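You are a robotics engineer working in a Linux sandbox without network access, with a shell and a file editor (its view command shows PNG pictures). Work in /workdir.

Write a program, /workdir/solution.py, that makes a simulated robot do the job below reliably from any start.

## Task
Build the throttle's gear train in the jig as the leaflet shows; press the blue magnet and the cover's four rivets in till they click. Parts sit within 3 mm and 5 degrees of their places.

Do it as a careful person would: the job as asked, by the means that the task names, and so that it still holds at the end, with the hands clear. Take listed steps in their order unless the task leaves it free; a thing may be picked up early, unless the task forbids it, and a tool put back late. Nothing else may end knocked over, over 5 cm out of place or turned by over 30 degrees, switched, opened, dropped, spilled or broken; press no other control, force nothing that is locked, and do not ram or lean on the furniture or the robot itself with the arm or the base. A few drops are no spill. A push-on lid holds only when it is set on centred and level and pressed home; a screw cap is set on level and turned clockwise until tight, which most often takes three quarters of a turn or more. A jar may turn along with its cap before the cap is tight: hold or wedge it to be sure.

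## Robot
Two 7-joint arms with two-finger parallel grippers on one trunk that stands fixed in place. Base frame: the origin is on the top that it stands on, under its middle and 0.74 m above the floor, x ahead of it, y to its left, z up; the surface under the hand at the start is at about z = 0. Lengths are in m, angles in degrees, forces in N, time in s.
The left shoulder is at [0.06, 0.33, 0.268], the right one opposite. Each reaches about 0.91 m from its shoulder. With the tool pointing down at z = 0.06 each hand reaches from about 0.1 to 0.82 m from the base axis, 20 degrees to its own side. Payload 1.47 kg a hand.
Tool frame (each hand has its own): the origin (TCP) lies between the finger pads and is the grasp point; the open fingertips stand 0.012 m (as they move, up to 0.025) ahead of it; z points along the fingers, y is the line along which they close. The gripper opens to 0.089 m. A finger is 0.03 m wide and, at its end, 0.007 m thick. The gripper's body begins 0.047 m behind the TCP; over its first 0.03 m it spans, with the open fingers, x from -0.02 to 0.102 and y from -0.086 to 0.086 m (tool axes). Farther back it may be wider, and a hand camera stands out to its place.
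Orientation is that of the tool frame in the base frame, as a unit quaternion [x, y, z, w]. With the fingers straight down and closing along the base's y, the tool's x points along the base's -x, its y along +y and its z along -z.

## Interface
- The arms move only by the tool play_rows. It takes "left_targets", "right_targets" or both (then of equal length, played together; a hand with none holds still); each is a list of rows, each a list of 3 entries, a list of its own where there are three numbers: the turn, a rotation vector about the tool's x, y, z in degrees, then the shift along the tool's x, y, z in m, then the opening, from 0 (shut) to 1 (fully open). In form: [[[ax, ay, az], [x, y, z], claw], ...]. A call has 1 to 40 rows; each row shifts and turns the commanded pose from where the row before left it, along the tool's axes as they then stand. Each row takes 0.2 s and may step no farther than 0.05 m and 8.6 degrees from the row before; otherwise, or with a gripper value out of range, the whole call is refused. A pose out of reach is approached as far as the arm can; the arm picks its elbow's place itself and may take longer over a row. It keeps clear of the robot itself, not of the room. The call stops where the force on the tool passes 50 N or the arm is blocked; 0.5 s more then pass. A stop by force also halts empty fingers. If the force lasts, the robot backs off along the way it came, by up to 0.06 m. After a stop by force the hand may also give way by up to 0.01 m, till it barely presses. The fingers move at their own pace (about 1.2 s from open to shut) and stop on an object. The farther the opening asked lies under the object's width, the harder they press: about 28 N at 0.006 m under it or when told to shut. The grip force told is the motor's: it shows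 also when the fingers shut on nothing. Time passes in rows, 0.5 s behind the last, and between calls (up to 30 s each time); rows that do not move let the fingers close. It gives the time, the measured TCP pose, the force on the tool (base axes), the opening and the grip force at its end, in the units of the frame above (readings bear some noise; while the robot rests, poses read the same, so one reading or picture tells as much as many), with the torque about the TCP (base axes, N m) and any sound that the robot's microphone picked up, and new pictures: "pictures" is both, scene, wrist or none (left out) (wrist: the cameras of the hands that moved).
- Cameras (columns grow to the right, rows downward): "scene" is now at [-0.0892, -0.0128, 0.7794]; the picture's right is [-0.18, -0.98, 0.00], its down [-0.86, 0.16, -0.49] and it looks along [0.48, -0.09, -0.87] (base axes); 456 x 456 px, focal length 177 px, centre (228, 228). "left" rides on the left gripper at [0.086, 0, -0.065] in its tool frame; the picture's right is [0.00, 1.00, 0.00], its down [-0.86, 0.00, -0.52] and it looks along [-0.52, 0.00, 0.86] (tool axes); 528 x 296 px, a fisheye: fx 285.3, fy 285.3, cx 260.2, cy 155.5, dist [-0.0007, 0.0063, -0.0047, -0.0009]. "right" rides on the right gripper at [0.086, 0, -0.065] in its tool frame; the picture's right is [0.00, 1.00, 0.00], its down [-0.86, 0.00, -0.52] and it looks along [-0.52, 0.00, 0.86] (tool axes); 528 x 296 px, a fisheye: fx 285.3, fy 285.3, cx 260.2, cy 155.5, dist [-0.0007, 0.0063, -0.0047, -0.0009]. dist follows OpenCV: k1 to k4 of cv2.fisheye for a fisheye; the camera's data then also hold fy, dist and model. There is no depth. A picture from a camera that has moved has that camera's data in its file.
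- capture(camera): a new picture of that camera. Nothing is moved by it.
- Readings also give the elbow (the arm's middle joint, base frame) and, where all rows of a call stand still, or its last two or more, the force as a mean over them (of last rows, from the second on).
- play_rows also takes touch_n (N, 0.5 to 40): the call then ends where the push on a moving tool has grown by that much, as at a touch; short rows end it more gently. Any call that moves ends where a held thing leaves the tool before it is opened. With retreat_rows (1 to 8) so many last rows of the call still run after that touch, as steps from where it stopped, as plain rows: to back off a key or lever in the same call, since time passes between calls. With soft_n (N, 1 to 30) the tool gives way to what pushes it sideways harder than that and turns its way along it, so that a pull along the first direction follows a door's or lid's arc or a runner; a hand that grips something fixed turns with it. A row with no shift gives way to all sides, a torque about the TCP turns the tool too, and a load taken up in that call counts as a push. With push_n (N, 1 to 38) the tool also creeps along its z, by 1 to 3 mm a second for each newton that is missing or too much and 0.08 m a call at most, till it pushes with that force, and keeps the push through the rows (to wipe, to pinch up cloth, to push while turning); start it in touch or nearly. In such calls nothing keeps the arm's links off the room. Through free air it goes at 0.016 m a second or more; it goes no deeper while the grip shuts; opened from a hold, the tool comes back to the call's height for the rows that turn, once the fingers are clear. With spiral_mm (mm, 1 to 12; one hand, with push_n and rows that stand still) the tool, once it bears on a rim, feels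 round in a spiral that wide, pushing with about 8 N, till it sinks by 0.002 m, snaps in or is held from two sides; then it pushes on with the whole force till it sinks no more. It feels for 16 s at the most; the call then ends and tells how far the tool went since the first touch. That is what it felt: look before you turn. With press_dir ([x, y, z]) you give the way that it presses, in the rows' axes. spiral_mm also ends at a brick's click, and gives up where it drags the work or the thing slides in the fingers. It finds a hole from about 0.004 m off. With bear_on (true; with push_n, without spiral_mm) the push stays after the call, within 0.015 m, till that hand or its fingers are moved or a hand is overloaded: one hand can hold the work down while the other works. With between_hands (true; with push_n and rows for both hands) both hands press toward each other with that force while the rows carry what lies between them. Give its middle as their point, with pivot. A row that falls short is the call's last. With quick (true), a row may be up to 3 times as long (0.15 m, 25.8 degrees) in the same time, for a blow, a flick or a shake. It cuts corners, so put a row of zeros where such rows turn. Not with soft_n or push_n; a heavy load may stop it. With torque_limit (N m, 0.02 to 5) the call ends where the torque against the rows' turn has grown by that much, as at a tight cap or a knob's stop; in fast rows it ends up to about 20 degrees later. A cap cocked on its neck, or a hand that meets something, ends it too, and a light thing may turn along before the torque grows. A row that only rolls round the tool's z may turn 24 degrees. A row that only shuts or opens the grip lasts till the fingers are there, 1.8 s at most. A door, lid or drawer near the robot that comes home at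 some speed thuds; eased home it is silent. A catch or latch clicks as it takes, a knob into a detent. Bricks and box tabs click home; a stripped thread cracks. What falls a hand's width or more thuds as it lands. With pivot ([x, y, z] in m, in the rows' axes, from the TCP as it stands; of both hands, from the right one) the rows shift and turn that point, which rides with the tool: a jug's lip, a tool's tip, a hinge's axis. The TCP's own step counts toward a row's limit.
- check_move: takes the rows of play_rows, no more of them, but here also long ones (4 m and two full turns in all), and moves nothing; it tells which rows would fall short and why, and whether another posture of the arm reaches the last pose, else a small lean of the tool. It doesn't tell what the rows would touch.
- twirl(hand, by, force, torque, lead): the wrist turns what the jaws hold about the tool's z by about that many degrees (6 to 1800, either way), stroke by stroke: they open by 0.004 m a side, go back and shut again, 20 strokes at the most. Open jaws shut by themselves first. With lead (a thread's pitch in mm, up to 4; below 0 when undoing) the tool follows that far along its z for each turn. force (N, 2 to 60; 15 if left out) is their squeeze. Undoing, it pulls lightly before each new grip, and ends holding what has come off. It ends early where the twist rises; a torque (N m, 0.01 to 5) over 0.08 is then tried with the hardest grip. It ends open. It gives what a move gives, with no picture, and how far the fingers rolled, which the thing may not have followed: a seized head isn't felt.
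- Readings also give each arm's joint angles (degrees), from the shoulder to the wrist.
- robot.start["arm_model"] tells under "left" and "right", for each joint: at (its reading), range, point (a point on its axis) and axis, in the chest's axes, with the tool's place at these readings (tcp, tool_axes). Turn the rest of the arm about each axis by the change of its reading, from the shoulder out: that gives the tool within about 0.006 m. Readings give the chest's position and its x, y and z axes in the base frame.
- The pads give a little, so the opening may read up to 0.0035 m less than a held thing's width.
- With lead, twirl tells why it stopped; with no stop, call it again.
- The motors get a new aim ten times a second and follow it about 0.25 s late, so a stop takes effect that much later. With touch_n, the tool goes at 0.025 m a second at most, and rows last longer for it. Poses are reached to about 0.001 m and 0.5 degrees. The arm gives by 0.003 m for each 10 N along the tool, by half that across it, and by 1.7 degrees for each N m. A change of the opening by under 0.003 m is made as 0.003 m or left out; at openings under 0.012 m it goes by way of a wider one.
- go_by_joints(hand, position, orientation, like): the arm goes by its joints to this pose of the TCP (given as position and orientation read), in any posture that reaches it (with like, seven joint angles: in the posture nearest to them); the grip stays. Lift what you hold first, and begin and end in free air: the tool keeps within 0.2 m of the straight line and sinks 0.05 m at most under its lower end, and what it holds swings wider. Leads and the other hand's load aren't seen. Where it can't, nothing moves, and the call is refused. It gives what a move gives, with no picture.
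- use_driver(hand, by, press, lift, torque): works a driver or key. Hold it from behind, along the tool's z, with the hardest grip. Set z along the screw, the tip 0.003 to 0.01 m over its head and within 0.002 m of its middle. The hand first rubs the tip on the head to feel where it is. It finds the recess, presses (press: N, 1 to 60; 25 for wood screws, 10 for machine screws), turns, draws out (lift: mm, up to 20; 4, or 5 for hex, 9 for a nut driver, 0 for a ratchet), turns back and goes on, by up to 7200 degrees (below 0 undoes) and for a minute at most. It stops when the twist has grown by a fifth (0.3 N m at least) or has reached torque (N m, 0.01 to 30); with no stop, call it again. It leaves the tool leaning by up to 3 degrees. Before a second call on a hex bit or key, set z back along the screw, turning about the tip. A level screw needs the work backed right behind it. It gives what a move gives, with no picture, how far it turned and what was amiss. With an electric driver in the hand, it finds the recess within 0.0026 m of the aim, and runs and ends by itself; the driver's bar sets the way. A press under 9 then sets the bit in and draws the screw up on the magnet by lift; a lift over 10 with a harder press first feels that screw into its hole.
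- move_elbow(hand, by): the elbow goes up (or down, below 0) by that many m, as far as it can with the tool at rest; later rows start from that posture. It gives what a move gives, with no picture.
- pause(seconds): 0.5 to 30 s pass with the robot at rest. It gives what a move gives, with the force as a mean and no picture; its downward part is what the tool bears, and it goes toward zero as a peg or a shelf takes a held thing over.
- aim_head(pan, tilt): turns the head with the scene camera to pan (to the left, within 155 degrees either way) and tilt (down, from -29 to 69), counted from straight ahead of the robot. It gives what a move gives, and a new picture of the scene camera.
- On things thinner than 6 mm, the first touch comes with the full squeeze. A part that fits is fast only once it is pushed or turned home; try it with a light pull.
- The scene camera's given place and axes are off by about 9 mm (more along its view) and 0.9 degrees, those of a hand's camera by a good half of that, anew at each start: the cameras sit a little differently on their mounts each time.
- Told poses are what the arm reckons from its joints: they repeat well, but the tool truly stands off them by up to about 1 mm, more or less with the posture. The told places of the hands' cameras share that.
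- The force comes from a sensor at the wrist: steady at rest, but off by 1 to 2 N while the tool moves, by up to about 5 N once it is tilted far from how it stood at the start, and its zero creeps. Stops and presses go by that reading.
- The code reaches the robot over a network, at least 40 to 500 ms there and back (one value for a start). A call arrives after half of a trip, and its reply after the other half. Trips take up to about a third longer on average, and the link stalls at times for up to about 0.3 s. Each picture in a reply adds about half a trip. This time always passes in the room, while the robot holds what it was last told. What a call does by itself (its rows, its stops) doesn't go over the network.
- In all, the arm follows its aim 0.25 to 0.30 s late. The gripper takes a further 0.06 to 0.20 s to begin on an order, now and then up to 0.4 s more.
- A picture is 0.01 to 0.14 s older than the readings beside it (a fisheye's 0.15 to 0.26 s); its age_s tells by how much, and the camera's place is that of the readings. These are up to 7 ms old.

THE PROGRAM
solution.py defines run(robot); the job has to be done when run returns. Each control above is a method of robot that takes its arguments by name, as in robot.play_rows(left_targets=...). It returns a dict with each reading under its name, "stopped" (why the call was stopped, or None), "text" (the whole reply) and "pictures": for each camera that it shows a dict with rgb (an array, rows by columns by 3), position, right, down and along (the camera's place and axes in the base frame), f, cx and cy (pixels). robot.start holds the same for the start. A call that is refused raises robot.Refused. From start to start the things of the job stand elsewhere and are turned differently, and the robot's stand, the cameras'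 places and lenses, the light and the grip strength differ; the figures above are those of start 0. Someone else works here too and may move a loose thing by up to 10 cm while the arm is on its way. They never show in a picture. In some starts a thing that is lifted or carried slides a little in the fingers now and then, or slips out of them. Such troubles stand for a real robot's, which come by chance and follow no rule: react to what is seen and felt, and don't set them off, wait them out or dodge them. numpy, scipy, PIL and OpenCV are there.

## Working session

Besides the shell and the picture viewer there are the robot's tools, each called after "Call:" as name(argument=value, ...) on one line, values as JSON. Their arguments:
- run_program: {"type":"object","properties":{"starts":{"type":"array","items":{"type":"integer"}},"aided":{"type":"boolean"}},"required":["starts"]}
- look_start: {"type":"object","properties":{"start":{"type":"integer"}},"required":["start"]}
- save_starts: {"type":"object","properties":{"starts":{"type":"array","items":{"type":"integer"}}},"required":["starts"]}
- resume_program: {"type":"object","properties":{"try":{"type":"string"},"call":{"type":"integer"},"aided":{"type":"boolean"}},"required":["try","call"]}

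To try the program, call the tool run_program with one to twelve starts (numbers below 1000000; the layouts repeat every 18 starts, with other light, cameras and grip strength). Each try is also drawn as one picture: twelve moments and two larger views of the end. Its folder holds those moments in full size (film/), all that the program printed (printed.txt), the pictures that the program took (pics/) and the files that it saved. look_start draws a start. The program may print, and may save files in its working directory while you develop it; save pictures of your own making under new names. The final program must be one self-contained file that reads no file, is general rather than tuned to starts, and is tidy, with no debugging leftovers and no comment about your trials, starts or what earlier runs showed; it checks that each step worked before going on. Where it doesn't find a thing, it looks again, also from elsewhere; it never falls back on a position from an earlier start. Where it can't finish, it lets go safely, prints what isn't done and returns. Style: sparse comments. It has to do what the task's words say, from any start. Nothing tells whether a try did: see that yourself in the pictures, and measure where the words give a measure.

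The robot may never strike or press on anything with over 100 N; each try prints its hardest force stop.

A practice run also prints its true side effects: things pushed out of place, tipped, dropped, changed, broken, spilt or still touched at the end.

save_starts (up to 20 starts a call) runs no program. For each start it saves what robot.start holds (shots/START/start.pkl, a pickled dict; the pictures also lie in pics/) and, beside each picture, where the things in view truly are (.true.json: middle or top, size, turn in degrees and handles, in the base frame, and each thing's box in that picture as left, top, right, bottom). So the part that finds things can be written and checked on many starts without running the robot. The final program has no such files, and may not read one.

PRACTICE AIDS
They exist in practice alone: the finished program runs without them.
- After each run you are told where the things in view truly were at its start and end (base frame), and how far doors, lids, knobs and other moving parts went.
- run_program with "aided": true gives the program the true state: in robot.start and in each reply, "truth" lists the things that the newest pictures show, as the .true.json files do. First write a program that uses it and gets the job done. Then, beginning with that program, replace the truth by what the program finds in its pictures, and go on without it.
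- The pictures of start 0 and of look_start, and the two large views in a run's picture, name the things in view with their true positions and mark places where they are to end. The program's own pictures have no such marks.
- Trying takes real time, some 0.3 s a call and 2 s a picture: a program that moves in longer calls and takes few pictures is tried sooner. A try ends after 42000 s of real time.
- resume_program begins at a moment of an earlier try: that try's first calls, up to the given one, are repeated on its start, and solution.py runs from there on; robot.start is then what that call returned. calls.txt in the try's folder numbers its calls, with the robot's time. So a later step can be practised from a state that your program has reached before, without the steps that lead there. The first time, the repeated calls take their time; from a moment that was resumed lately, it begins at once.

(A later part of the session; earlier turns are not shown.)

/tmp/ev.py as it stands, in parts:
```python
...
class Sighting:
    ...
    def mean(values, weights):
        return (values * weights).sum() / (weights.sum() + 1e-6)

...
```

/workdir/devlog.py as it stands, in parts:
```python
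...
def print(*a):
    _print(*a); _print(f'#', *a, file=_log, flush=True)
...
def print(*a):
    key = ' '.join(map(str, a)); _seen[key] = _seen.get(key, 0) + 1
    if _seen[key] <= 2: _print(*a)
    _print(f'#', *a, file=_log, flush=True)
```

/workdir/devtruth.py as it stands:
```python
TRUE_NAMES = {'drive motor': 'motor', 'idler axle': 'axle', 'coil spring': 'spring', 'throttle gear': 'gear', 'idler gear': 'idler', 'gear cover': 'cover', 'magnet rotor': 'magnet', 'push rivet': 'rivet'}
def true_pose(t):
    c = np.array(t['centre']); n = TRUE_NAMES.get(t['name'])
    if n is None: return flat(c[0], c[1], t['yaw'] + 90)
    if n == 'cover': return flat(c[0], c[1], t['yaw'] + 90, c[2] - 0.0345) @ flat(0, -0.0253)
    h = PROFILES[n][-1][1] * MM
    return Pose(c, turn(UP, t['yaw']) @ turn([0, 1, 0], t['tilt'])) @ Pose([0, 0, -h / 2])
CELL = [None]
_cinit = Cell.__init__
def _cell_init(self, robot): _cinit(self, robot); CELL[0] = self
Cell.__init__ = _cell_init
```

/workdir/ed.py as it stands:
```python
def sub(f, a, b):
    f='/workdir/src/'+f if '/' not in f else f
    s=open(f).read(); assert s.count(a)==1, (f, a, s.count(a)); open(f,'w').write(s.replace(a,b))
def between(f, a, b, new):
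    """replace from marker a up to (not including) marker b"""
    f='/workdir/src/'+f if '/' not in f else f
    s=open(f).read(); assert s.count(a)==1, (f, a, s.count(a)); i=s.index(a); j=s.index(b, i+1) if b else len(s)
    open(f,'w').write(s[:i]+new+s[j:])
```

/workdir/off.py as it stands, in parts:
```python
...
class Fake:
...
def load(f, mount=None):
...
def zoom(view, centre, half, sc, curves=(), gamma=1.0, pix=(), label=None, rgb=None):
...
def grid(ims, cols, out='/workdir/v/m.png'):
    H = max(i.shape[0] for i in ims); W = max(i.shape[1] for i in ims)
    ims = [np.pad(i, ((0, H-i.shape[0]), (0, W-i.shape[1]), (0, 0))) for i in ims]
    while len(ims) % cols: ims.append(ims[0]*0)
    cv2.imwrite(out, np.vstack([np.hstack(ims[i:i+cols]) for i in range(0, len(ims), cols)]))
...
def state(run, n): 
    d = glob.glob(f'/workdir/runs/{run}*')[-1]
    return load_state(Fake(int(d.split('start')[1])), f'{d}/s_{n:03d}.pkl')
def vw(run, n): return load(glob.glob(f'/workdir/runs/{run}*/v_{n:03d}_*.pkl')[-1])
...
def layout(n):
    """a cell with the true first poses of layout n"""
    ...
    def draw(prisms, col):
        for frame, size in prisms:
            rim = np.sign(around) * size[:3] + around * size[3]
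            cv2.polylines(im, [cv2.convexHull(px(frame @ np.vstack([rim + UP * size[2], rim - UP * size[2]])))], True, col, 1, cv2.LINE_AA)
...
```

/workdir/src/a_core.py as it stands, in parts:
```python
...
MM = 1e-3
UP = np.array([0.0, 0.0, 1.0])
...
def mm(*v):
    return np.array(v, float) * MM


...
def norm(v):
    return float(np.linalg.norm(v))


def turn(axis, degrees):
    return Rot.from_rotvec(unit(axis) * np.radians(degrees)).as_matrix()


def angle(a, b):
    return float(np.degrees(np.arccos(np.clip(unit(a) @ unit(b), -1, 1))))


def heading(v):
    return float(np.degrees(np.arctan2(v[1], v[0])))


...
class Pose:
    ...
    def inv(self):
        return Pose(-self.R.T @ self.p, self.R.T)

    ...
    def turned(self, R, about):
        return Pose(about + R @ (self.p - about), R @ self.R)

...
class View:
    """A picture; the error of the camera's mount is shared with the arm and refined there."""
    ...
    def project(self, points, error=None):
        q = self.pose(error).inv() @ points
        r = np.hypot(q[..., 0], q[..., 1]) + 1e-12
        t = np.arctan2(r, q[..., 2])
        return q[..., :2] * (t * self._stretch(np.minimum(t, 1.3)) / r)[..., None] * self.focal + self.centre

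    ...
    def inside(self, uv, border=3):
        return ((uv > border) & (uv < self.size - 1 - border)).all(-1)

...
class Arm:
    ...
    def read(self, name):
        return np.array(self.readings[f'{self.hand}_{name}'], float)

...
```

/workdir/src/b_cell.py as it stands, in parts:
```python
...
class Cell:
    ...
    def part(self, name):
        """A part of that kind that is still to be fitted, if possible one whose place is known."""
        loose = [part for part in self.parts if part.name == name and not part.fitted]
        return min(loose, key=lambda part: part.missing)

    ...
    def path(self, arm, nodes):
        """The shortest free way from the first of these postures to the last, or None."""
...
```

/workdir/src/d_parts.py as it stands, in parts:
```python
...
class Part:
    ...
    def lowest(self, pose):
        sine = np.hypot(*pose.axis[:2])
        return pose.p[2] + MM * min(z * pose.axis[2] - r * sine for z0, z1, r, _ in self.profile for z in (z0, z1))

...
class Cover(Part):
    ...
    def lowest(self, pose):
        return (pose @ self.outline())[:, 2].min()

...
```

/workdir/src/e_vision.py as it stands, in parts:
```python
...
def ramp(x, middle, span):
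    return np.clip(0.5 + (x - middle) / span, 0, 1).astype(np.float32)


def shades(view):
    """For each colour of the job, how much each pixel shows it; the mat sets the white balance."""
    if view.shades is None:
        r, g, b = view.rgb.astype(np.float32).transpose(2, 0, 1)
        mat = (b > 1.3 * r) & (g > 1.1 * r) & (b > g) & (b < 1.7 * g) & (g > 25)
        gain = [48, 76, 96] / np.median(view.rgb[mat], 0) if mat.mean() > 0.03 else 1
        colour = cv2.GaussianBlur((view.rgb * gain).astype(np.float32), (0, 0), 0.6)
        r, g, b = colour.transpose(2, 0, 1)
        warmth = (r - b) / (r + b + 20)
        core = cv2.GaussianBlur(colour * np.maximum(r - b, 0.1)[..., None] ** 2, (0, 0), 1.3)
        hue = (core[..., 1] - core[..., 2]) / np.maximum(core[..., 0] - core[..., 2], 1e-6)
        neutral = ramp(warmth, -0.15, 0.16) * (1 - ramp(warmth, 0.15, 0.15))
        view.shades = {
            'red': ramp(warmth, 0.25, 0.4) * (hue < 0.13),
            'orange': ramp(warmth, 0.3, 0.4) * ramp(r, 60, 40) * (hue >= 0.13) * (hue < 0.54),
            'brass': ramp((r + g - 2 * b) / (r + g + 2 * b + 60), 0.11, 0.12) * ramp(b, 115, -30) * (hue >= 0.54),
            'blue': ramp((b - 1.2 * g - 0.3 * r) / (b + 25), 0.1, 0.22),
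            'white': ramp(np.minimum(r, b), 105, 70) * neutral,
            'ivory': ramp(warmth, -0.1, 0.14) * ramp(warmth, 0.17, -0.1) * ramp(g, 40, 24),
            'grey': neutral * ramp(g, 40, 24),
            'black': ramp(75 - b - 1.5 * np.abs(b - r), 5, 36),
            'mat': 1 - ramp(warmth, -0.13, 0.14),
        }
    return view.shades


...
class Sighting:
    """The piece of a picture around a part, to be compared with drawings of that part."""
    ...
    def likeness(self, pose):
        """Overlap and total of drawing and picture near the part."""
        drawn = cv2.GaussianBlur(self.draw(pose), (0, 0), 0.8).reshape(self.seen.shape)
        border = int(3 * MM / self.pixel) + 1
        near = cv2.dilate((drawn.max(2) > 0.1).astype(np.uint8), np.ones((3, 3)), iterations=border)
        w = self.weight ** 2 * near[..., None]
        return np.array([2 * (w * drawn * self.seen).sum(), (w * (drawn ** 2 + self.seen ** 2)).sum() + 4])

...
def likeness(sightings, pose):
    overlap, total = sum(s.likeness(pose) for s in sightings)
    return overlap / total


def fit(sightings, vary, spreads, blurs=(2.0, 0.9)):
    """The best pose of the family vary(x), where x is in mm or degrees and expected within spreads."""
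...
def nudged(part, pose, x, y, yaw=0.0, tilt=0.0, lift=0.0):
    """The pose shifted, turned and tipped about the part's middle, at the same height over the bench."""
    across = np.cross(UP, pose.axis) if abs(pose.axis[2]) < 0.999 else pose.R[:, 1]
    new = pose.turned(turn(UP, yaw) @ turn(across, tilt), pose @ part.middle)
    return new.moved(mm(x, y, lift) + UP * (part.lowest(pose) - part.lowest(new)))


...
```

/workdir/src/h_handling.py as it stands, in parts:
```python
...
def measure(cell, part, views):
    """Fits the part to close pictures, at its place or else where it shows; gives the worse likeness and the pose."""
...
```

View /workdir/v/m.png

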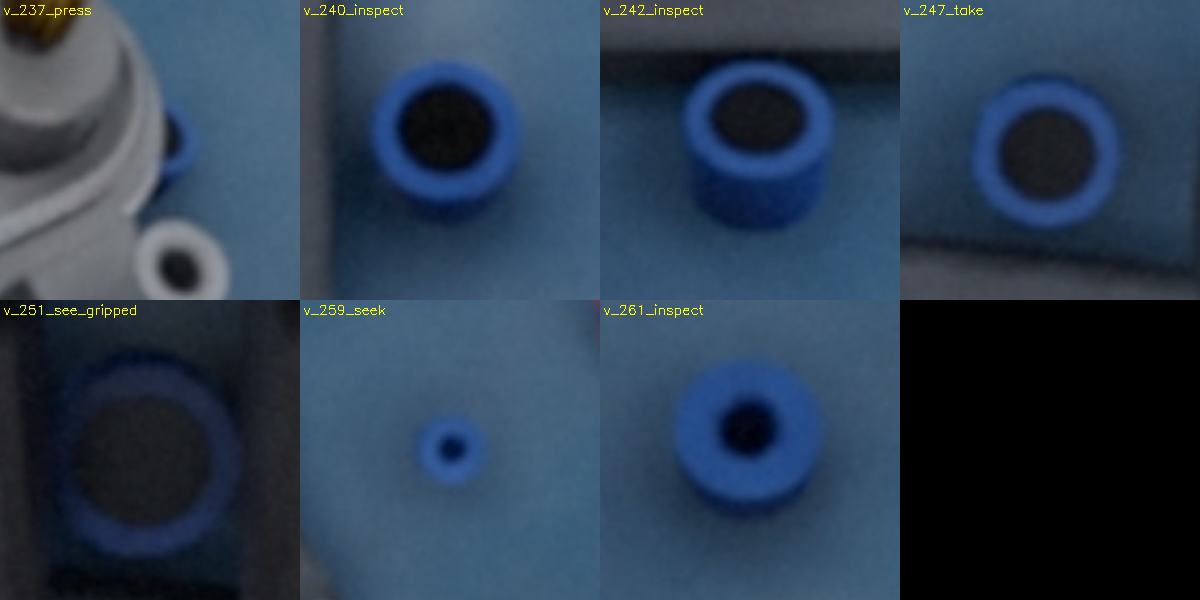

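```bash
cd /workdir && ls runs/043_start1050/s_*; cat > t51.py <<'EOF'
exec(open('off.py').read())
run='043_start1050'
cell=state(run,237); part=cell.part('magnet')
views=[vw(run,240),vw(run,242)]
print(part.pose.p, angle(part.pose.axis,UP))
T=true_pose([t for t in views[0].truth if t['name']=='magnet rotor'][0])
sc,pose=measure(cell,part,views); print(sc,pose.p,angle(pose.axis,UP))
S=[Sighting(cell,v,part,T) for v in views]
best=fit(S,lambda x:nudged(part,T,*x),[30,30,60]); print(likeness(S,best),[likeness([s],best) for s in S],likeness(S,pose),[likeness([s],pose) for s in S])
ims=[]
for s in S:
    for im in (s.seen[...,0], s.weight[...,0], s.draw(best)[...,0], s.draw(pose)[...,0]):
        ims.append(cv2.resize(np.dstack([im*255]*3).astype(np.uint8),(300,300),interpolation=cv2.INTER_NEAREST))
grid(ims,4)
for v in views:
    r, g, b = v.rgb.astype(np.float32).transpose(2, 0, 1)
    mat = (b > 1.3 * r) & (g > 1.1 * r) & (b > g) & (b < 1.7 * g) & (g > 25); print(mat.mean(), np.median(v.rgb[mat],0))
    for p in (T@mm(0,0,13),T@mm(8,0,13),T@mm(-8,0,13)):
        u=v.project(p).astype(int); print(v.rgb[u[1]-1:u[1]+2,u[0]-1:u[0]+2].mean((0,1)))
EOF
python3 t51.py
```

```text
runs/043_start1050/s_059.pkl
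runs/043_start1050/s_079.pkl
runs/043_start1050/s_114.pkl
runs/043_start1050/s_130.pkl
runs/043_start1050/s_166.pkl
runs/043_start1050/s_182.pkl
runs/043_start1050/s_212.pkl
runs/043_start1050/s_230.pkl
runs/043_start1050/s_237.pkl
runs/043_start1050/s_256.pkl
runs/043_start1050/s_280.pkl
runs/043_start1050/s_306.pkl
runs/043_start1050/s_345.pkl
runs/043_start1050/s_362.pkl
runs/043_start1050/s_393.pkl
runs/043_start1050/s_424.pkl
runs/043_start1050/s_443.pkl
runs/043_start1050/s_478.pkl
runs/043_start1050/s_517.pkl
runs/043_start1050/s_535.pkl
runs/043_start1050/s_541.pkl
runs/043_start1050/s_547.pkl
runs/043_start1050/s_552.pkl
runs/043_start1050/s_557.pkl
runs/043_start1050/s_561.pkl
runs/043_start1050/s_566.pkl
runs/043_start1050/s_571.pkl
runs/043_start1050/s_575.pkl
runs/043_start1050/s_580.pkl
runs/043_start1050/s_585.pkl
runs/043_start1050/s_589.pkl
runs/043_start1050/s_594.pkl
runs/043_start1050/s_599.pkl
runs/043_start1050/s_603.pkl
runs/043_start1050/s_608.pkl
runs/043_start1050/s_613.pkl
runs/043_start1050/s_617.pkl
runs/043_start1050/s_622.pkl
[0.35 0.13 0.  ] 0.00011459665254114654
0.8967294 [0.35 0.12 0.01] 179.99988540334746
0.87893754 [np.float32(0.874487), np.float32(0.8824759)] 0.90748566 [np.float32(0.92032737), np.float32(0.8967294)]
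0.6171171171171171 [ 52.  82. 110.]
[4.   5.   6.11]
[17.78 44.   96.44]
[ 26.78  58.   117.78]
0.7671030405405406 [ 46.  75. 104.]
[10.11 12.22 15.33]
[22.44 44.33 88.67]
[ 27.78  59.11 119.78]
```

View /workdir/v/m.png

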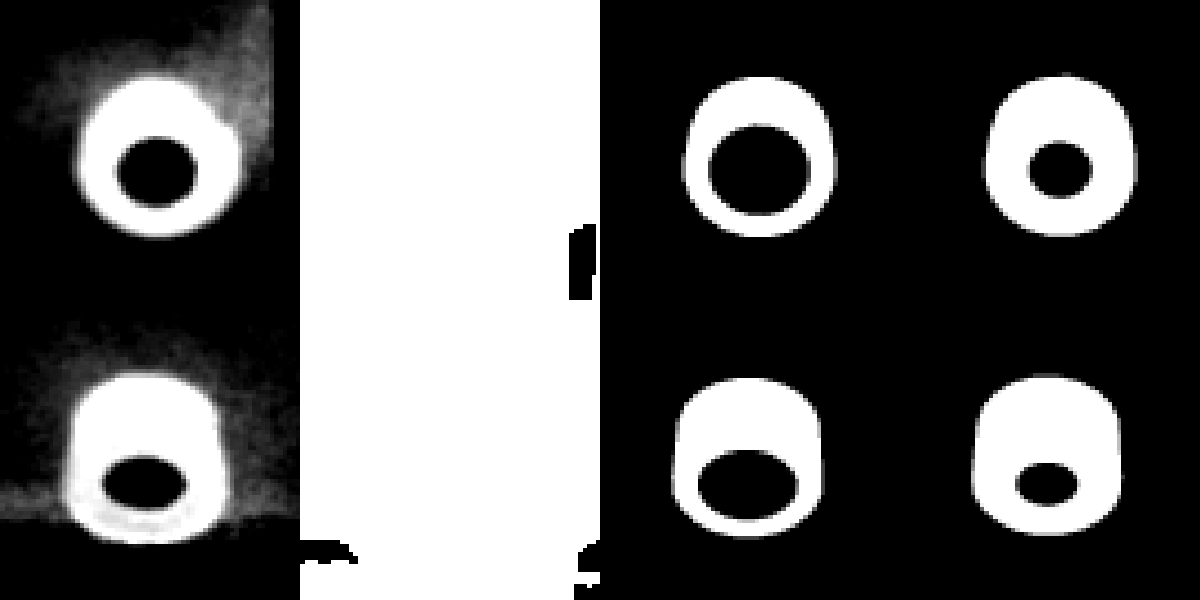

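```bash
cd /workdir && cat > t52.py <<'EOF'
# margins between the true rest and the flipped one, for close pairs of views
import sys
exec(open('off.py').read())
name=sys.argv[1]; TN={v:k for k,v in TRUE_NAMES.items()}[name]
import os
cache=f'/tmp/pairs_{name}.pkl'
if not os.path.exists(cache):
    pairs=[]
    for d in sorted(glob.glob('runs/0[34]*_start*')):
        if not os.path.exists(d+'/log.txt'): continue
        L=open(d+'/log.txt').read().split('\n'); looks=[]; st=None
        for l in L:
            if l.startswith('# STATE'): st=int(l.split()[2])
            elif 'look<look<look_at<inspect' in l: looks.append(int(l.split()[0]))
            elif l.startswith(f'# inspect {name} ') and st and len(looks)>1 and os.path.exists(f'{d}/s_{st:03d}.pkl'): pairs.append((d[5:],st,looks[-2:]))
    pickle.dump(pairs,open(cache,'wb'))
pairs=pickle.load(open(cache,'rb'))
out=[]
for run,st,ns in pairs:
    try: cell=state(run,st)
    except Exception as e: continue
    part=cell.part(name); views=[vw(run,n) for n in ns]
    ts=[t for t in views[0].truth or [] if t['name']==TN]
    if not ts or 3<ts[0]['tilt']<177: continue
    T=true_pose(ts[0])
    if part.lowest(T)>0.004 or not all(v.inside(v.project(T@part.middle),30) and norm(v.eye-T.p)<0.3 for v in views): continue
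    F=T.turned(turn([1,0,0],180),T@part.middle); part.pose=T
    S=[Sighting(cell,v,part,T) for v in views]
    a,b=(fit(S,lambda x:nudged(part,P,*x),[30,30,60]) for P in (T,F))
    la,lb=likeness(S,a),likeness(S,b)
    out.append(((1-lb)/(1-la),run,ns,ts[0]['tilt'],la,lb,norm((a.p-T.p)[:2])/MM))
out.sort()
for o in out[:8]+[o for o in out[8:] if o[3]>90]: print('%.2f'%o[0],*o[1:4],'%.3f %.3f err %.2f'%o[4:])
print(len(out),'median',np.median([o[0] for o in out]),'lik',np.percentile([o[4] for o in out],[0,10,50]),'err',np.percentile([o[6] for o in out],[50,90,100]))
EOF
export OMP_NUM_THREADS=1; (python3 t52.py magnet > /tmp/a.txt & python3 t52.py gear > /tmp/b.txt; wait; python3 t52.py idler > /tmp/c.txt); cat /tmp/a.txt /tmp/b.txt /tmp/c.txt
```

```text
0.73 043_start1050 [240, 242] 0 0.879 0.911 err 1.19
0.85 036_start51 [192, 194] 0 0.936 0.946 err 0.54
0.93 042_start1027 [243, 245] 0 0.914 0.920 err 0.69
0.97 038_start73 [565, 567] 0 0.927 0.929 err 0.89
1.01 038_start78 [191, 193] 0 0.918 0.917 err 1.67
1.07 037_start62 [178, 180] 0 0.950 0.946 err 0.59
1.07 031_start19 [291, 293] 0 0.927 0.922 err 0.25
1.14 042_start1025 [204, 207] 0 0.924 0.913 err 1.44
2.59 043_start1050 [287, 289] 180 0.922 0.799 err 1.02
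2.66 043_start1050 [261, 263] 180 0.929 0.811 err 0.87
3.48 043_start1050 [283, 285] 180 0.958 0.853 err 1.26
43 median 1.8907576 lik [0.87 0.92 0.95] err [1.11 1.67 2.29]
0.85 038_start78 [155, 157] 0 0.712 0.755 err 2.98
1.32 036_start46 [148, 150] 0 0.971 0.962 err 1.22
1.40 042_start1016 [152, 154] 0 0.959 0.942 err 0.87
1.83 043_start1018 [239, 241] 0 0.976 0.956 err 1.91
1.92 030_start44 [140, 142] 0 0.970 0.943 err 2.24
1.93 043_start1000 [331, 333] 0 0.976 0.955 err 0.47
1.93 043_start1018 [257, 259] 0 0.966 0.935 err 1.54
1.95 031_start44 [136, 138] 0 0.971 0.944 err 2.16
47 median 3.240775 lik [0.71 0.96 0.98] err [1.4  2.22 2.98]
0.85 038_start73 [479, 481] 0 0.984 0.986 err 1.05
1.24 031_start27 [203, 205] 0 0.982 0.978 err 1.54
1.28 037_start71 [253, 256] 0 0.969 0.960 err 0.70
1.40 042_start1033 [228, 230] 0 0.981 0.974 err 0.59
1.49 036_start51 [226, 228] 0 0.982 0.974 err 0.53
1.56 032_start32 [288, 290] 0 0.988 0.981 err 1.22
1.62 036_start53 [251, 254] 0 0.982 0.970 err 0.32
1.66 042_start1027 [162, 164] 0 0.985 0.975 err 1.59
2.88 037_start54 [238, 240] 180 0.988 0.966 err 0.64
2.91 037_start54 [242, 244] 180 0.986 0.959 err 0.33
50 median 2.1150136 lik [0.97 0.98 0.99] err [0.95 1.6  2.52]
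```

```bash
cd /workdir && cat > t53.py <<'EOF'
import sys
exec(open('off.py').read())
ims=[]
for a in sys.argv[1:]:
    name,run,n1,n2=a.split(':'); TN={v:k for k,v in TRUE_NAMES.items()}[name]
    st=max(int(f[-7:-4]) for f in glob.glob(f'runs/{run}/s_*.pkl') if int(f[-7:-4])<=int(n1))
    cell=state(run,st); part=cell.part(name); views=[vw(run,int(n)) for n in (n1,n2)]
    T=true_pose([t for t in views[0].truth if t['name']==TN][0]); F=T.turned(turn([1,0,0],180),T@part.middle); part.pose=T
    S=[Sighting(cell,v,part,T) for v in views]
    p,q=(fit(S,lambda x:nudged(part,P,*x),[30,30,60]) for P in (T,F))
    print(a,[angle(v.eye-T.p,UP) for v in views],likeness(S,p),likeness(S,q))
    for s in S:
        h,w=s.seen.shape[:2]
        ims.append(cv2.resize(s.view.rgb[s.low[1]:s.low[1]+h,s.low[0]:s.low[0]+w,::-1],(240,240),interpolation=cv2.INTER_CUBIC))
        for P in (p,q):
            ims.append(cv2.resize((255*np.dstack([s.weight[...,0]*0.4,s.draw(P)[...,0],s.seen[...,0]])).astype(np.uint8),(240,240),interpolation=cv2.INTER_NEAREST))
grid(ims,6)
EOF
python3 t53.py idler:038_start73:479:481 idler:031_start27:203:205 gear:038_start78:155:157 gear:036_start46:148:150
```

```text
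idler:038_start73:479:481 [1.5751131104041307, 36.87706984052033] 0.9837528 0.98627007
idler:031_start27:203:205 [2.1686585866170933, 38.365669883101205] 0.9819205 0.9776461
gear:038_start78:155:157 [0.5706166090990638, 49.92352546755811] 0.71215963 0.7550007
gear:036_start46:148:150 [0.8742371025652595, 43.39604759528273] 0.9709988 0.96184087
```

View /workdir/v/m.png

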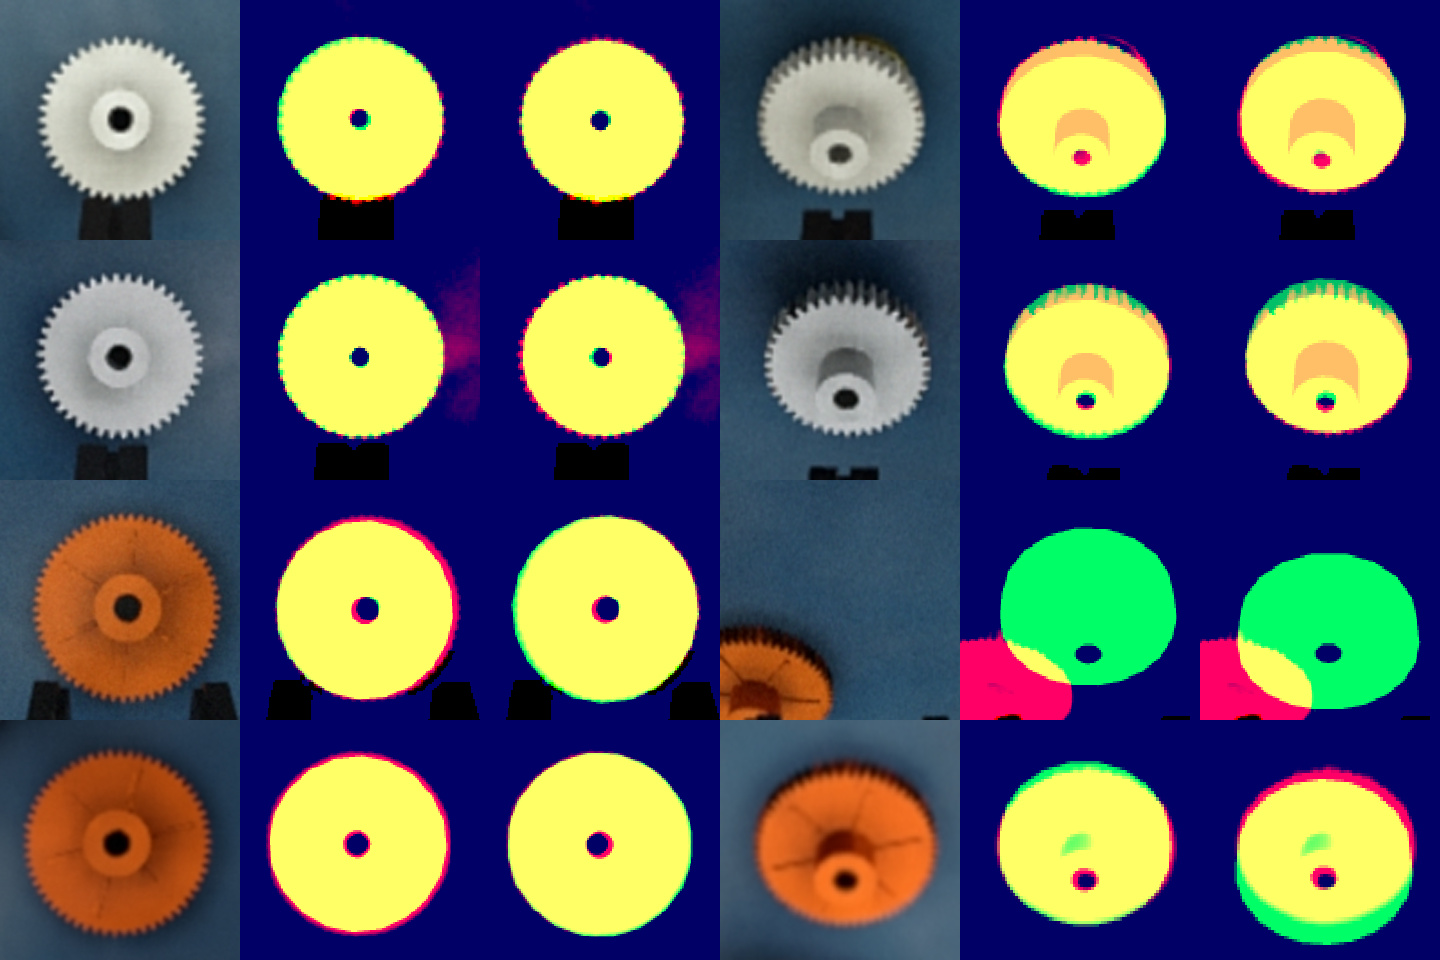

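```bash
cd /workdir && cp -r src /tmp/src_043 && export OMP_NUM_THREADS=1 && sed -i "s|^exec(open('off.py').read())|exec(open('off.py').read())\nif len(sys.argv)>2:\n    _sh=shades\n    def shades(view):\n        new=view.shades is None; S=_sh(view)\n        if new:\n            r, g, b = view.rgb.astype(np.float32).transpose(2, 0, 1)\n            mat = (b > 1.3 * r) \& (g > 1.1 * r) \& (b > g) \& (b < 1.7 * g) \& (g > 25)\n            gain = [48, 76, 96] / np.median(view.rgb[mat], 0) if mat.mean() > 0.03 else 1\n            r,g,b = cv2.GaussianBlur((view.rgb * gain).astype(np.float32), (0, 0), 0.6).transpose(2,0,1)\n            S['blue']=eval(sys.argv[2])\n        return S|" t52.py && for v in "ramp((b-1.2*g-0.3*r)/(b+25),0.1,0.22)*ramp(b,35,40)" "ramp((b-1.2*g-0.3*r)/(b+25),0.1,0.22)*ramp(b/ndi.maximum_filter(b,7),0.42,0.3)" ; do (python3 t52.py magnet "$v" | (head -3; echo ..) ; ) > /tmp/o_$RANDOM.txt & done; wait; for v in "ramp((b-1.2*g-0.3*r)/(b+25),0.1,0.22)*ramp(b,35,40)" "ramp((b-1.2*g-0.3*r)/(b+25),0.1,0.22)*ramp(b/ndi.maximum_filter(b,7),0.42,0.3)" "ramp((b-1.2*g-0.3*r),12,24)" "ramp((b-1.2*g-0.3*r)/(b+25),0.13,0.2)*ramp(b/ndi.maximum_filter(b,7),0.45,0.3)"; do echo "$v"; python3 t52.py magnet "$v" > /tmp/o.txt; head -3 /tmp/o.txt; grep ' 180 ' /tmp/o.txt; tail -1 /tmp/o.txt; done; rm /tmp/o_*.txt
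```

```text
ramp((b-1.2*g-0.3*r)/(b+25),0.1,0.22)*ramp(b,35,40)
1.59 038_start77 [184, 186] 0 0.859 0.775 err 1.98
1.60 031_start24 [214, 217] 0 0.814 0.701 err 0.89
1.67 043_start1050 [240, 242] 0 0.931 0.884 err 1.20
3.29 043_start1050 [283, 285] 180 0.952 0.843 err 1.36
4.31 043_start1050 [287, 289] 180 0.962 0.836 err 1.14
4.99 043_start1050 [261, 263] 180 0.968 0.843 err 1.00
43 median 2.85242 lik [0.81 0.89 0.95] err [1.12 1.67 2.48]
ramp((b-1.2*g-0.3*r)/(b+25),0.1,0.22)*ramp(b/ndi.maximum_filter(b,7),0.42,0.3)
1.89 031_start27 [171, 173] 0 0.868 0.750 err 1.60
2.12 031_start24 [214, 217] 0 0.891 0.769 err 0.83
2.16 038_start77 [184, 186] 0 0.910 0.806 err 1.92
3.52 043_start1050 [283, 285] 180 0.959 0.855 err 1.25
4.50 043_start1050 [287, 289] 180 0.967 0.851 err 0.99
5.90 043_start1050 [261, 263] 180 0.975 0.854 err 1.00
43 median 3.523801 lik [0.87 0.94 0.96] err [1.04 1.69 2.26]
ramp((b-1.2*g-0.3*r),12,24)
1.65 043_start1050 [240, 242] 0 0.949 0.915 err 1.29
2.03 042_start1027 [243, 245] 0 0.958 0.915 err 0.85
2.17 031_start27 [171, 173] 0 0.890 0.762 err 1.57
3.60 043_start1050 [261, 263] 180 0.952 0.827 err 1.15
3.72 043_start1050 [287, 289] 180 0.954 0.827 err 1.23
4.16 043_start1050 [283, 285] 180 0.966 0.861 err 1.47
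43 median 3.6128862 lik [0.89 0.95 0.97] err [1.15 1.67 2.42]
ramp((b-1.2*g-0.3*r)/(b+25),0.13,0.2)*ramp(b/ndi.maximum_filter(b,7),0.45,0.3)
1.71 031_start27 [171, 173] 0 0.815 0.684 err 1.65
1.82 031_start24 [214, 217] 0 0.839 0.706 err 0.81
1.92 038_start77 [184, 186] 0 0.872 0.754 err 1.97
3.43 043_start1050 [283, 285] 180 0.960 0.864 err 1.29
5.83 043_start1050 [287, 289] 180 0.976 0.861 err 1.11
7.04 043_start1050 [261, 263] 180 0.980 0.858 err 0.98
43 median 3.3843486 lik [0.81 0.89 0.95] err [1.09 1.69 2.28]
```

```bash
cd /workdir && python3 - <<'EOF'
from ed import *
sub('src/e_vision.py',"""        view.shades = {""","""        unblurred = ramp(b / ndi.maximum_filter(b + 1, 7), 0.42, 0.3)
        view.shades = {""")
sub('src/e_vision.py',"""(b + 25), 0.1, 0.22),""","""(b + 25), 0.1, 0.22) * unblurred,""")
EOF
cat > t54.py <<'EOF'
exec(open('off.py').read())
ims=[]
for n in range(18):
    c=layout(n); print(n,np.round(c.jig.p[:2],3),round(heading(c.jig.R[:,0])), 'parts u,v range', np.round(np.array([(c.jig.inv()@p.pose.p)[:2] for p in c.parts]).min(0)/MM), np.round(np.array([(c.jig.inv()@p.pose.p)[:2] for p in c.parts]).max(0)/MM))
run='043_start1014'; cell=state(run,77)
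for n in (436,439,442,629,):
    try: v=vw(run,n)
    except: continue
    print(n, np.round(cell.jig.inv()@v.eye/MM))
pic=pickle.load(open('shots/1014/start.pkl','rb'))['pictures']['scene']
import json
f=sorted(glob.glob(f'runs/{run}/film/*'))
print(f)
EOF
python3 t54.py
```

```text
0 [ 0.36 -0.05] 0 parts u,v range [-166. -349.] [129. 348.]
1 [ 0.31 -0.1 ] 0 parts u,v range [-196. -403.] [105. 348.]
2 [ 0.31 -0.  ] 0 parts u,v range [-190. -362.] [164. 347.]
3 [0.31 0.05] 0 parts u,v range [-152. -320.] [157. 449.]
4 [0.36 0.05] 0 parts u,v range [-230. -323.] [134. 347.]
5 [ 0.36 -0.05] 0 parts u,v range [-196. -326.] [120. 402.]
6 [ 0.36 -0.  ] 0 parts u,v range [-176. -354.] [ 46. 418.]
7 [ 0.26 -0.05] 0 parts u,v range [-183. -348.] [168. 347.]
8 [0.26 0.05] 0 parts u,v range [-119. -278.] [157. 347.]
9 [ 0.36 -0.05] 0 parts u,v range [-183. -279.] [133. 353.]
10 [ 0.36 -0.14] 45 parts u,v range [-227. -262.] [179. 442.]
11 [0.26 0.1 ] 0 parts u,v range [-121. -380.] [174. 415.]
12 [ 0.26 -0.05] 0 parts u,v range [-213. -269.] [163. 366.]
13 [ 0.36 -0.  ] 0 parts u,v range [-195. -387.] [137. 348.]
14 [ 0.36 -0.15] 0 parts u,v range [-149. -340.] [ 78. 463.]
15 [0.36 0.1 ] 0 parts u,v range [-172. -276.] [146. 348.]
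16 [ 0.36 -0.  ] 0 parts u,v range [-218. -230.] [164. 347.]
17 [0.26 0.1 ] 0 parts u,v range [-173. -292.] [167. 348.]
436 [ 426. -407.  174.]
442 [ 412. -304.  208.]
['runs/043_start1014/film/00_0s.png', 'runs/043_start1014/film/01_54s.png', 'runs/043_start1014/film/02_95s.png', 'runs/043_start1014/film/03_174s.png', 'runs/043_start1014/film/04_301s.png', 'runs/043_start1014/film/05_496s.png', 'runs/043_start1014/film/06_683s.png', 'runs/043_start1014/film/07_943s.png', 'runs/043_start1014/film/08_1224s.png', 'runs/043_start1014/film/09_1512s.png', 'runs/043_start1014/film/10_1795s.png', 'runs/043_start1014/film/11_2151s.png']
```

```bash
cd /workdir && cat > t55.py <<'EOF'
exec(open('off.py').read())
run='043_start1014'; cell=state(run,77)
pic=pickle.load(open('shots/1014/start.pkl','rb'))['pictures']['scene']
v=View(pic,np.zeros(6))
im=cv2.imread(f'runs/{run}/film/11_2151s.png'); print(im.shape)
sc=1400/im.shape[0]; im=cv2.resize(im,None,fx=sc,fy=sc,interpolation=cv2.INTER_CUBIC); k=1400/456
def line(a,b,col):
    uv=(v.project(cell.jig@np.linspace(mm(*a),mm(*b),2))+0.5)*k
    cv2.line(im,tuple(uv[0].astype(int)),tuple(uv[1].astype(int)),col,1,cv2.LINE_AA)
for y in (-620,690):
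    line((-400,y,0),(430,y,0),(0,255,0)); line((430,y,0),(430,y,600),(0,255,0))
    line((330,y,0),(330,y,600),(0,0,255)); line((200,y,0),(200,y,300),(255,0,255))
line((430,-620,0),(430,690,0),(0,255,0)); line((385,-620,270),(385,690,270),(0,255,255))
cv2.imwrite('v/m.png',im[100:1000])
EOF
python3 t55.py
```

```text
(400, 640, 3)
```

View /workdir/v/m.png

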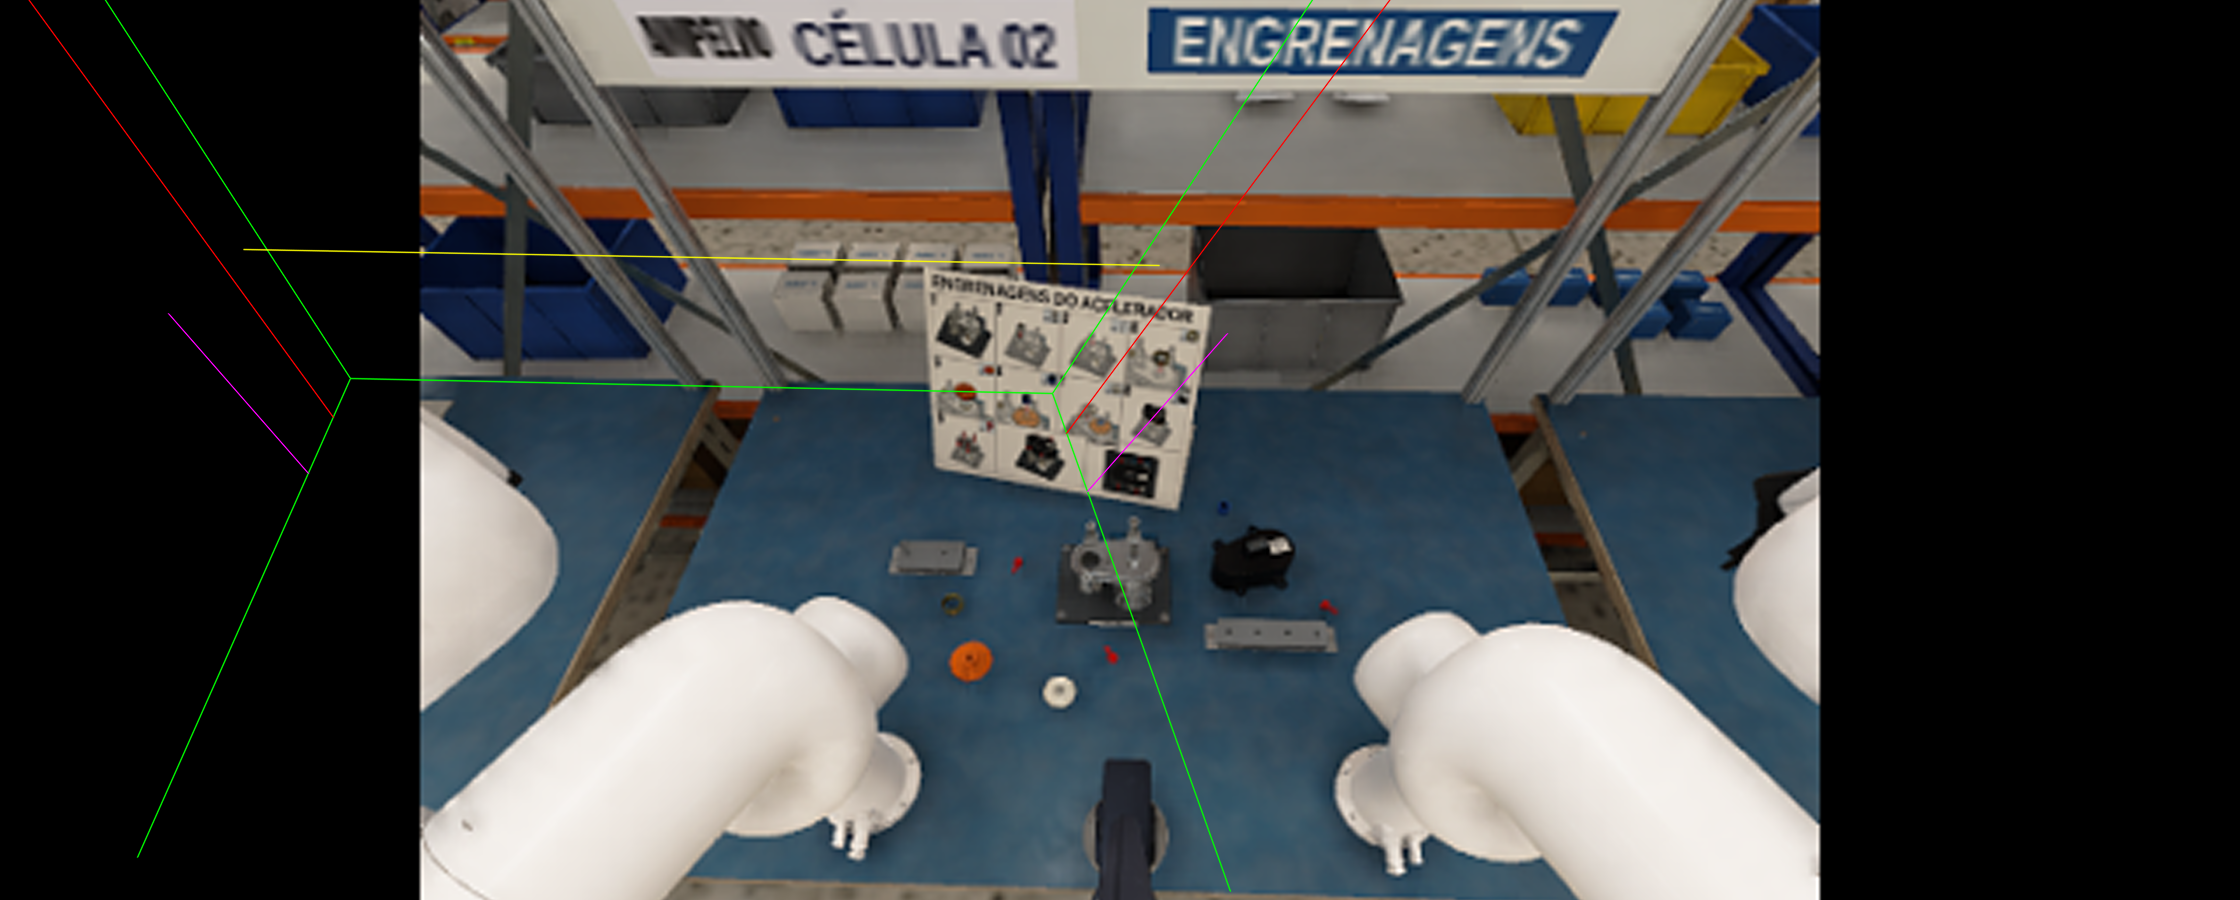

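```bash
cd /workdir && python3 sm.py 043_start1000 | cut -c1-130 | grep -n -i -m12 'axle'; python3 sm.py 043_start1003 | cut -c1-130 | grep -n -i -m12 'axle'; python3 sm.py 043_start1043 | cut -c1-130 | grep -n -i -m22 'axle'; cat > t56.py <<'EOF'
import sys
exec(open('off.py').read())
ims=[]
for a in sys.argv[1:]:
    run,name,lo,near=(a.split(':')+[''])[:4]; lo=int(lo)
    s0=sorted(glob.glob(f'runs/{run}/s_*.pkl'))[0]; cell=state(run,int(s0[-7:-4])); got=[]
    for f in sorted(glob.glob(f'runs/{run}/v_*.pkl')):
        if int(f.split('/v_')[1][:3])<lo: continue
        v=load(f); T=[t for t in v.truth or [] if TRUE_NAMES.get(t['name'])==name]
        if near: T=[t for t in T if norm((cell.jig.inv()@np.array(t['centre'])/MM)[:2]-eval(near))<30]
        if T and v.inside(v.project(np.array(T[0]['centre'])),40) and all(angle(v.eye-T[0]['centre'],g[1].eye-T[0]['centre'])>15 for g in got): got.append((norm(v.eye-T[0]['centre']),v,T[0]))
    got.sort(key=lambda g:g[0])
    for d,v,t in (got+got*4)[:4]:
        ims.append(zoom(v,t['centre'],0.05/d*285,150/(0.05/d*285),label=v.name,gamma=0.8))
    print(a,np.round(cell.jig.inv()@np.array(t['centre'])/MM),t['tilt'],t['yaw'])
grid(ims,4)
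EOF
python3 t56.py 043_start1000:axle:520 043_start1003:axle:200 043_start1043:axle:250 043_start1050:rivet:541:[45,200]
```

```text
4:100 # DROP axle [  1.  36. 156.]
5:100 # axle: the axle is not between the fingers
6:110 # axle: the axle is not in its place
10:180 # axle: the axle is nowhere to be seen
13:229 # inspect axle 0.54 err [-235.3   80.9  -81. ] tilt 90/82 yaw 88/38.0
17:308 # axle: the axle is nowhere to be seen
20:326 # axle: the idler is not between the fingers
24:345 # axle: the gear is not between the fingers
27:375 # inspect axle 0.58 err [-247.1   54.   -13. ] tilt 0/82 yaw 17/38.0
28:380 # inspect axle 0.57 err [-245.5   45.8    1.8] tilt 40/82 yaw 163/38.0
29:385 # hover axle 0.44 0.23 [-2.27  0.55  0.  ] at [ 93.2 -46.6  85.8] tilt 40 True
30:392 # axle: the axle is not between the fingers
5:107 # DROP axle [ 37. 107. 178.]
6:107 # axle: the axle is not between the fingers
8:116 # inspect axle 0.83 err [  6.7   4.7 -12. ] tilt 0/0 yaw 2/-145.0
9:120 # inspect axle 0.76 err [ 34.3 224.3 -32. ] tilt 90/0 yaw -86/-145.0
10:124 # inspect axle 0.37 err [ 14.4 214.5 -12. ] tilt 0/0 yaw -0/-145.0
12:133 # inspect axle 0.53 err [261.6 595.7 -32. ] tilt 90/0 yaw 178/-145.0
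13:133 # axle: the axle could not be measured
15:143 # inspect axle 0.56 err [ -7.2 395.   24.3] tilt 0/0 yaw 54/-145.0
16:148 # inspect axle 0.0 err [ -5.7 373.4 -32. ] tilt 90/0 yaw -94/-145.0
18:156 # inspect axle 0.0 err [-86.8 345.9 -32. ] tilt 90/0 yaw -21/-145.0
20:176 # inspect axle 0.49 err [ -54.3 -143.2  -32. ] tilt 90/0 yaw 124/-145.0
21:176 # axle: the axle could not be measured
11:132 # DROP axle [  3.  36. 159.]
12:132 # axle: the axle is not between the fingers
13:140 # axle: the axle is not in its place
15:148 # roll axle left [ -1. -28.   0.] [ 0.  0. -1.]
16:159 # inspect axle 0.93 err [1.2 0.3 3.6] tilt 90/90 yaw 178/-93.0
17:165 # hover axle 0.97 0.93 [0.09 0.28 0.  ] err [1.2 0.6 3.6] tilt 90/90 yaw 178/-93.0 True
18:172 # gripped v_172_see_gripped axle 0.96 0.4 [-0.7  0.  -0.2] TRUE [-2.1  0.7  3.1] tilt 90/90
19:176 # held v_176_insert axle 0.57 0.12 [12.2  0.   3.3] 0.41 TRUE [-3.  -0.7  2.8] tilt 179/0
20:179 # axle: the axle is not between the fingers
22:189 # axle: the axle is not in its place
24:199 # inspect axle 0.19 err [ 78.1 187.4 -12. ] tilt 90/90 yaw 164/-101.0
26:211 # inspect axle 0.87 err [ 62.8 246.  -12. ] tilt 90/90 yaw -90/-101.0
27:215 # inspect axle 0.9 err [ 62.6 246.8 -12. ] tilt 90/90 yaw 91/-101.0
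29:239 # inspect axle 0.84 err [ 63.2 241.5 -12. ] tilt 90/90 yaw 92/-101.0
30:239 # axle: no grip was found for the axle
31:243 # inspect axle 0.88 err [ 63.1 244.8 -12. ] tilt 90/90 yaw 91/-101.0
32:243 # axle: no grip was found for the axle
33:247 # inspect axle 0.84 err [ 61.3 245.2 -12. ] tilt 90/90 yaw -96/-101.0
34:247 # axle: no grip was found for the axle
35:251 # inspect axle 0.54 err [ 34.8 247.6 -12. ] tilt 90/90 yaw -91/-101.0
37:260 # inspect axle 0.82 err [ 66.  -24.3 -12. ] tilt 90/90 yaw 91/-101.0
38:260 # axle: no grip was found for the axle
043_start1000:axle:520 [16. 46. 84.] 82 38.0
043_start1003:axle:200 [ 38. 107.  35.] 0 -145.0
043_start1043:axle:250 [  3. 109.  15.] 90 -101.0
043_start1050:rivet:541:[45,200] [ 45. 209.  13.] 180 -161.0
```

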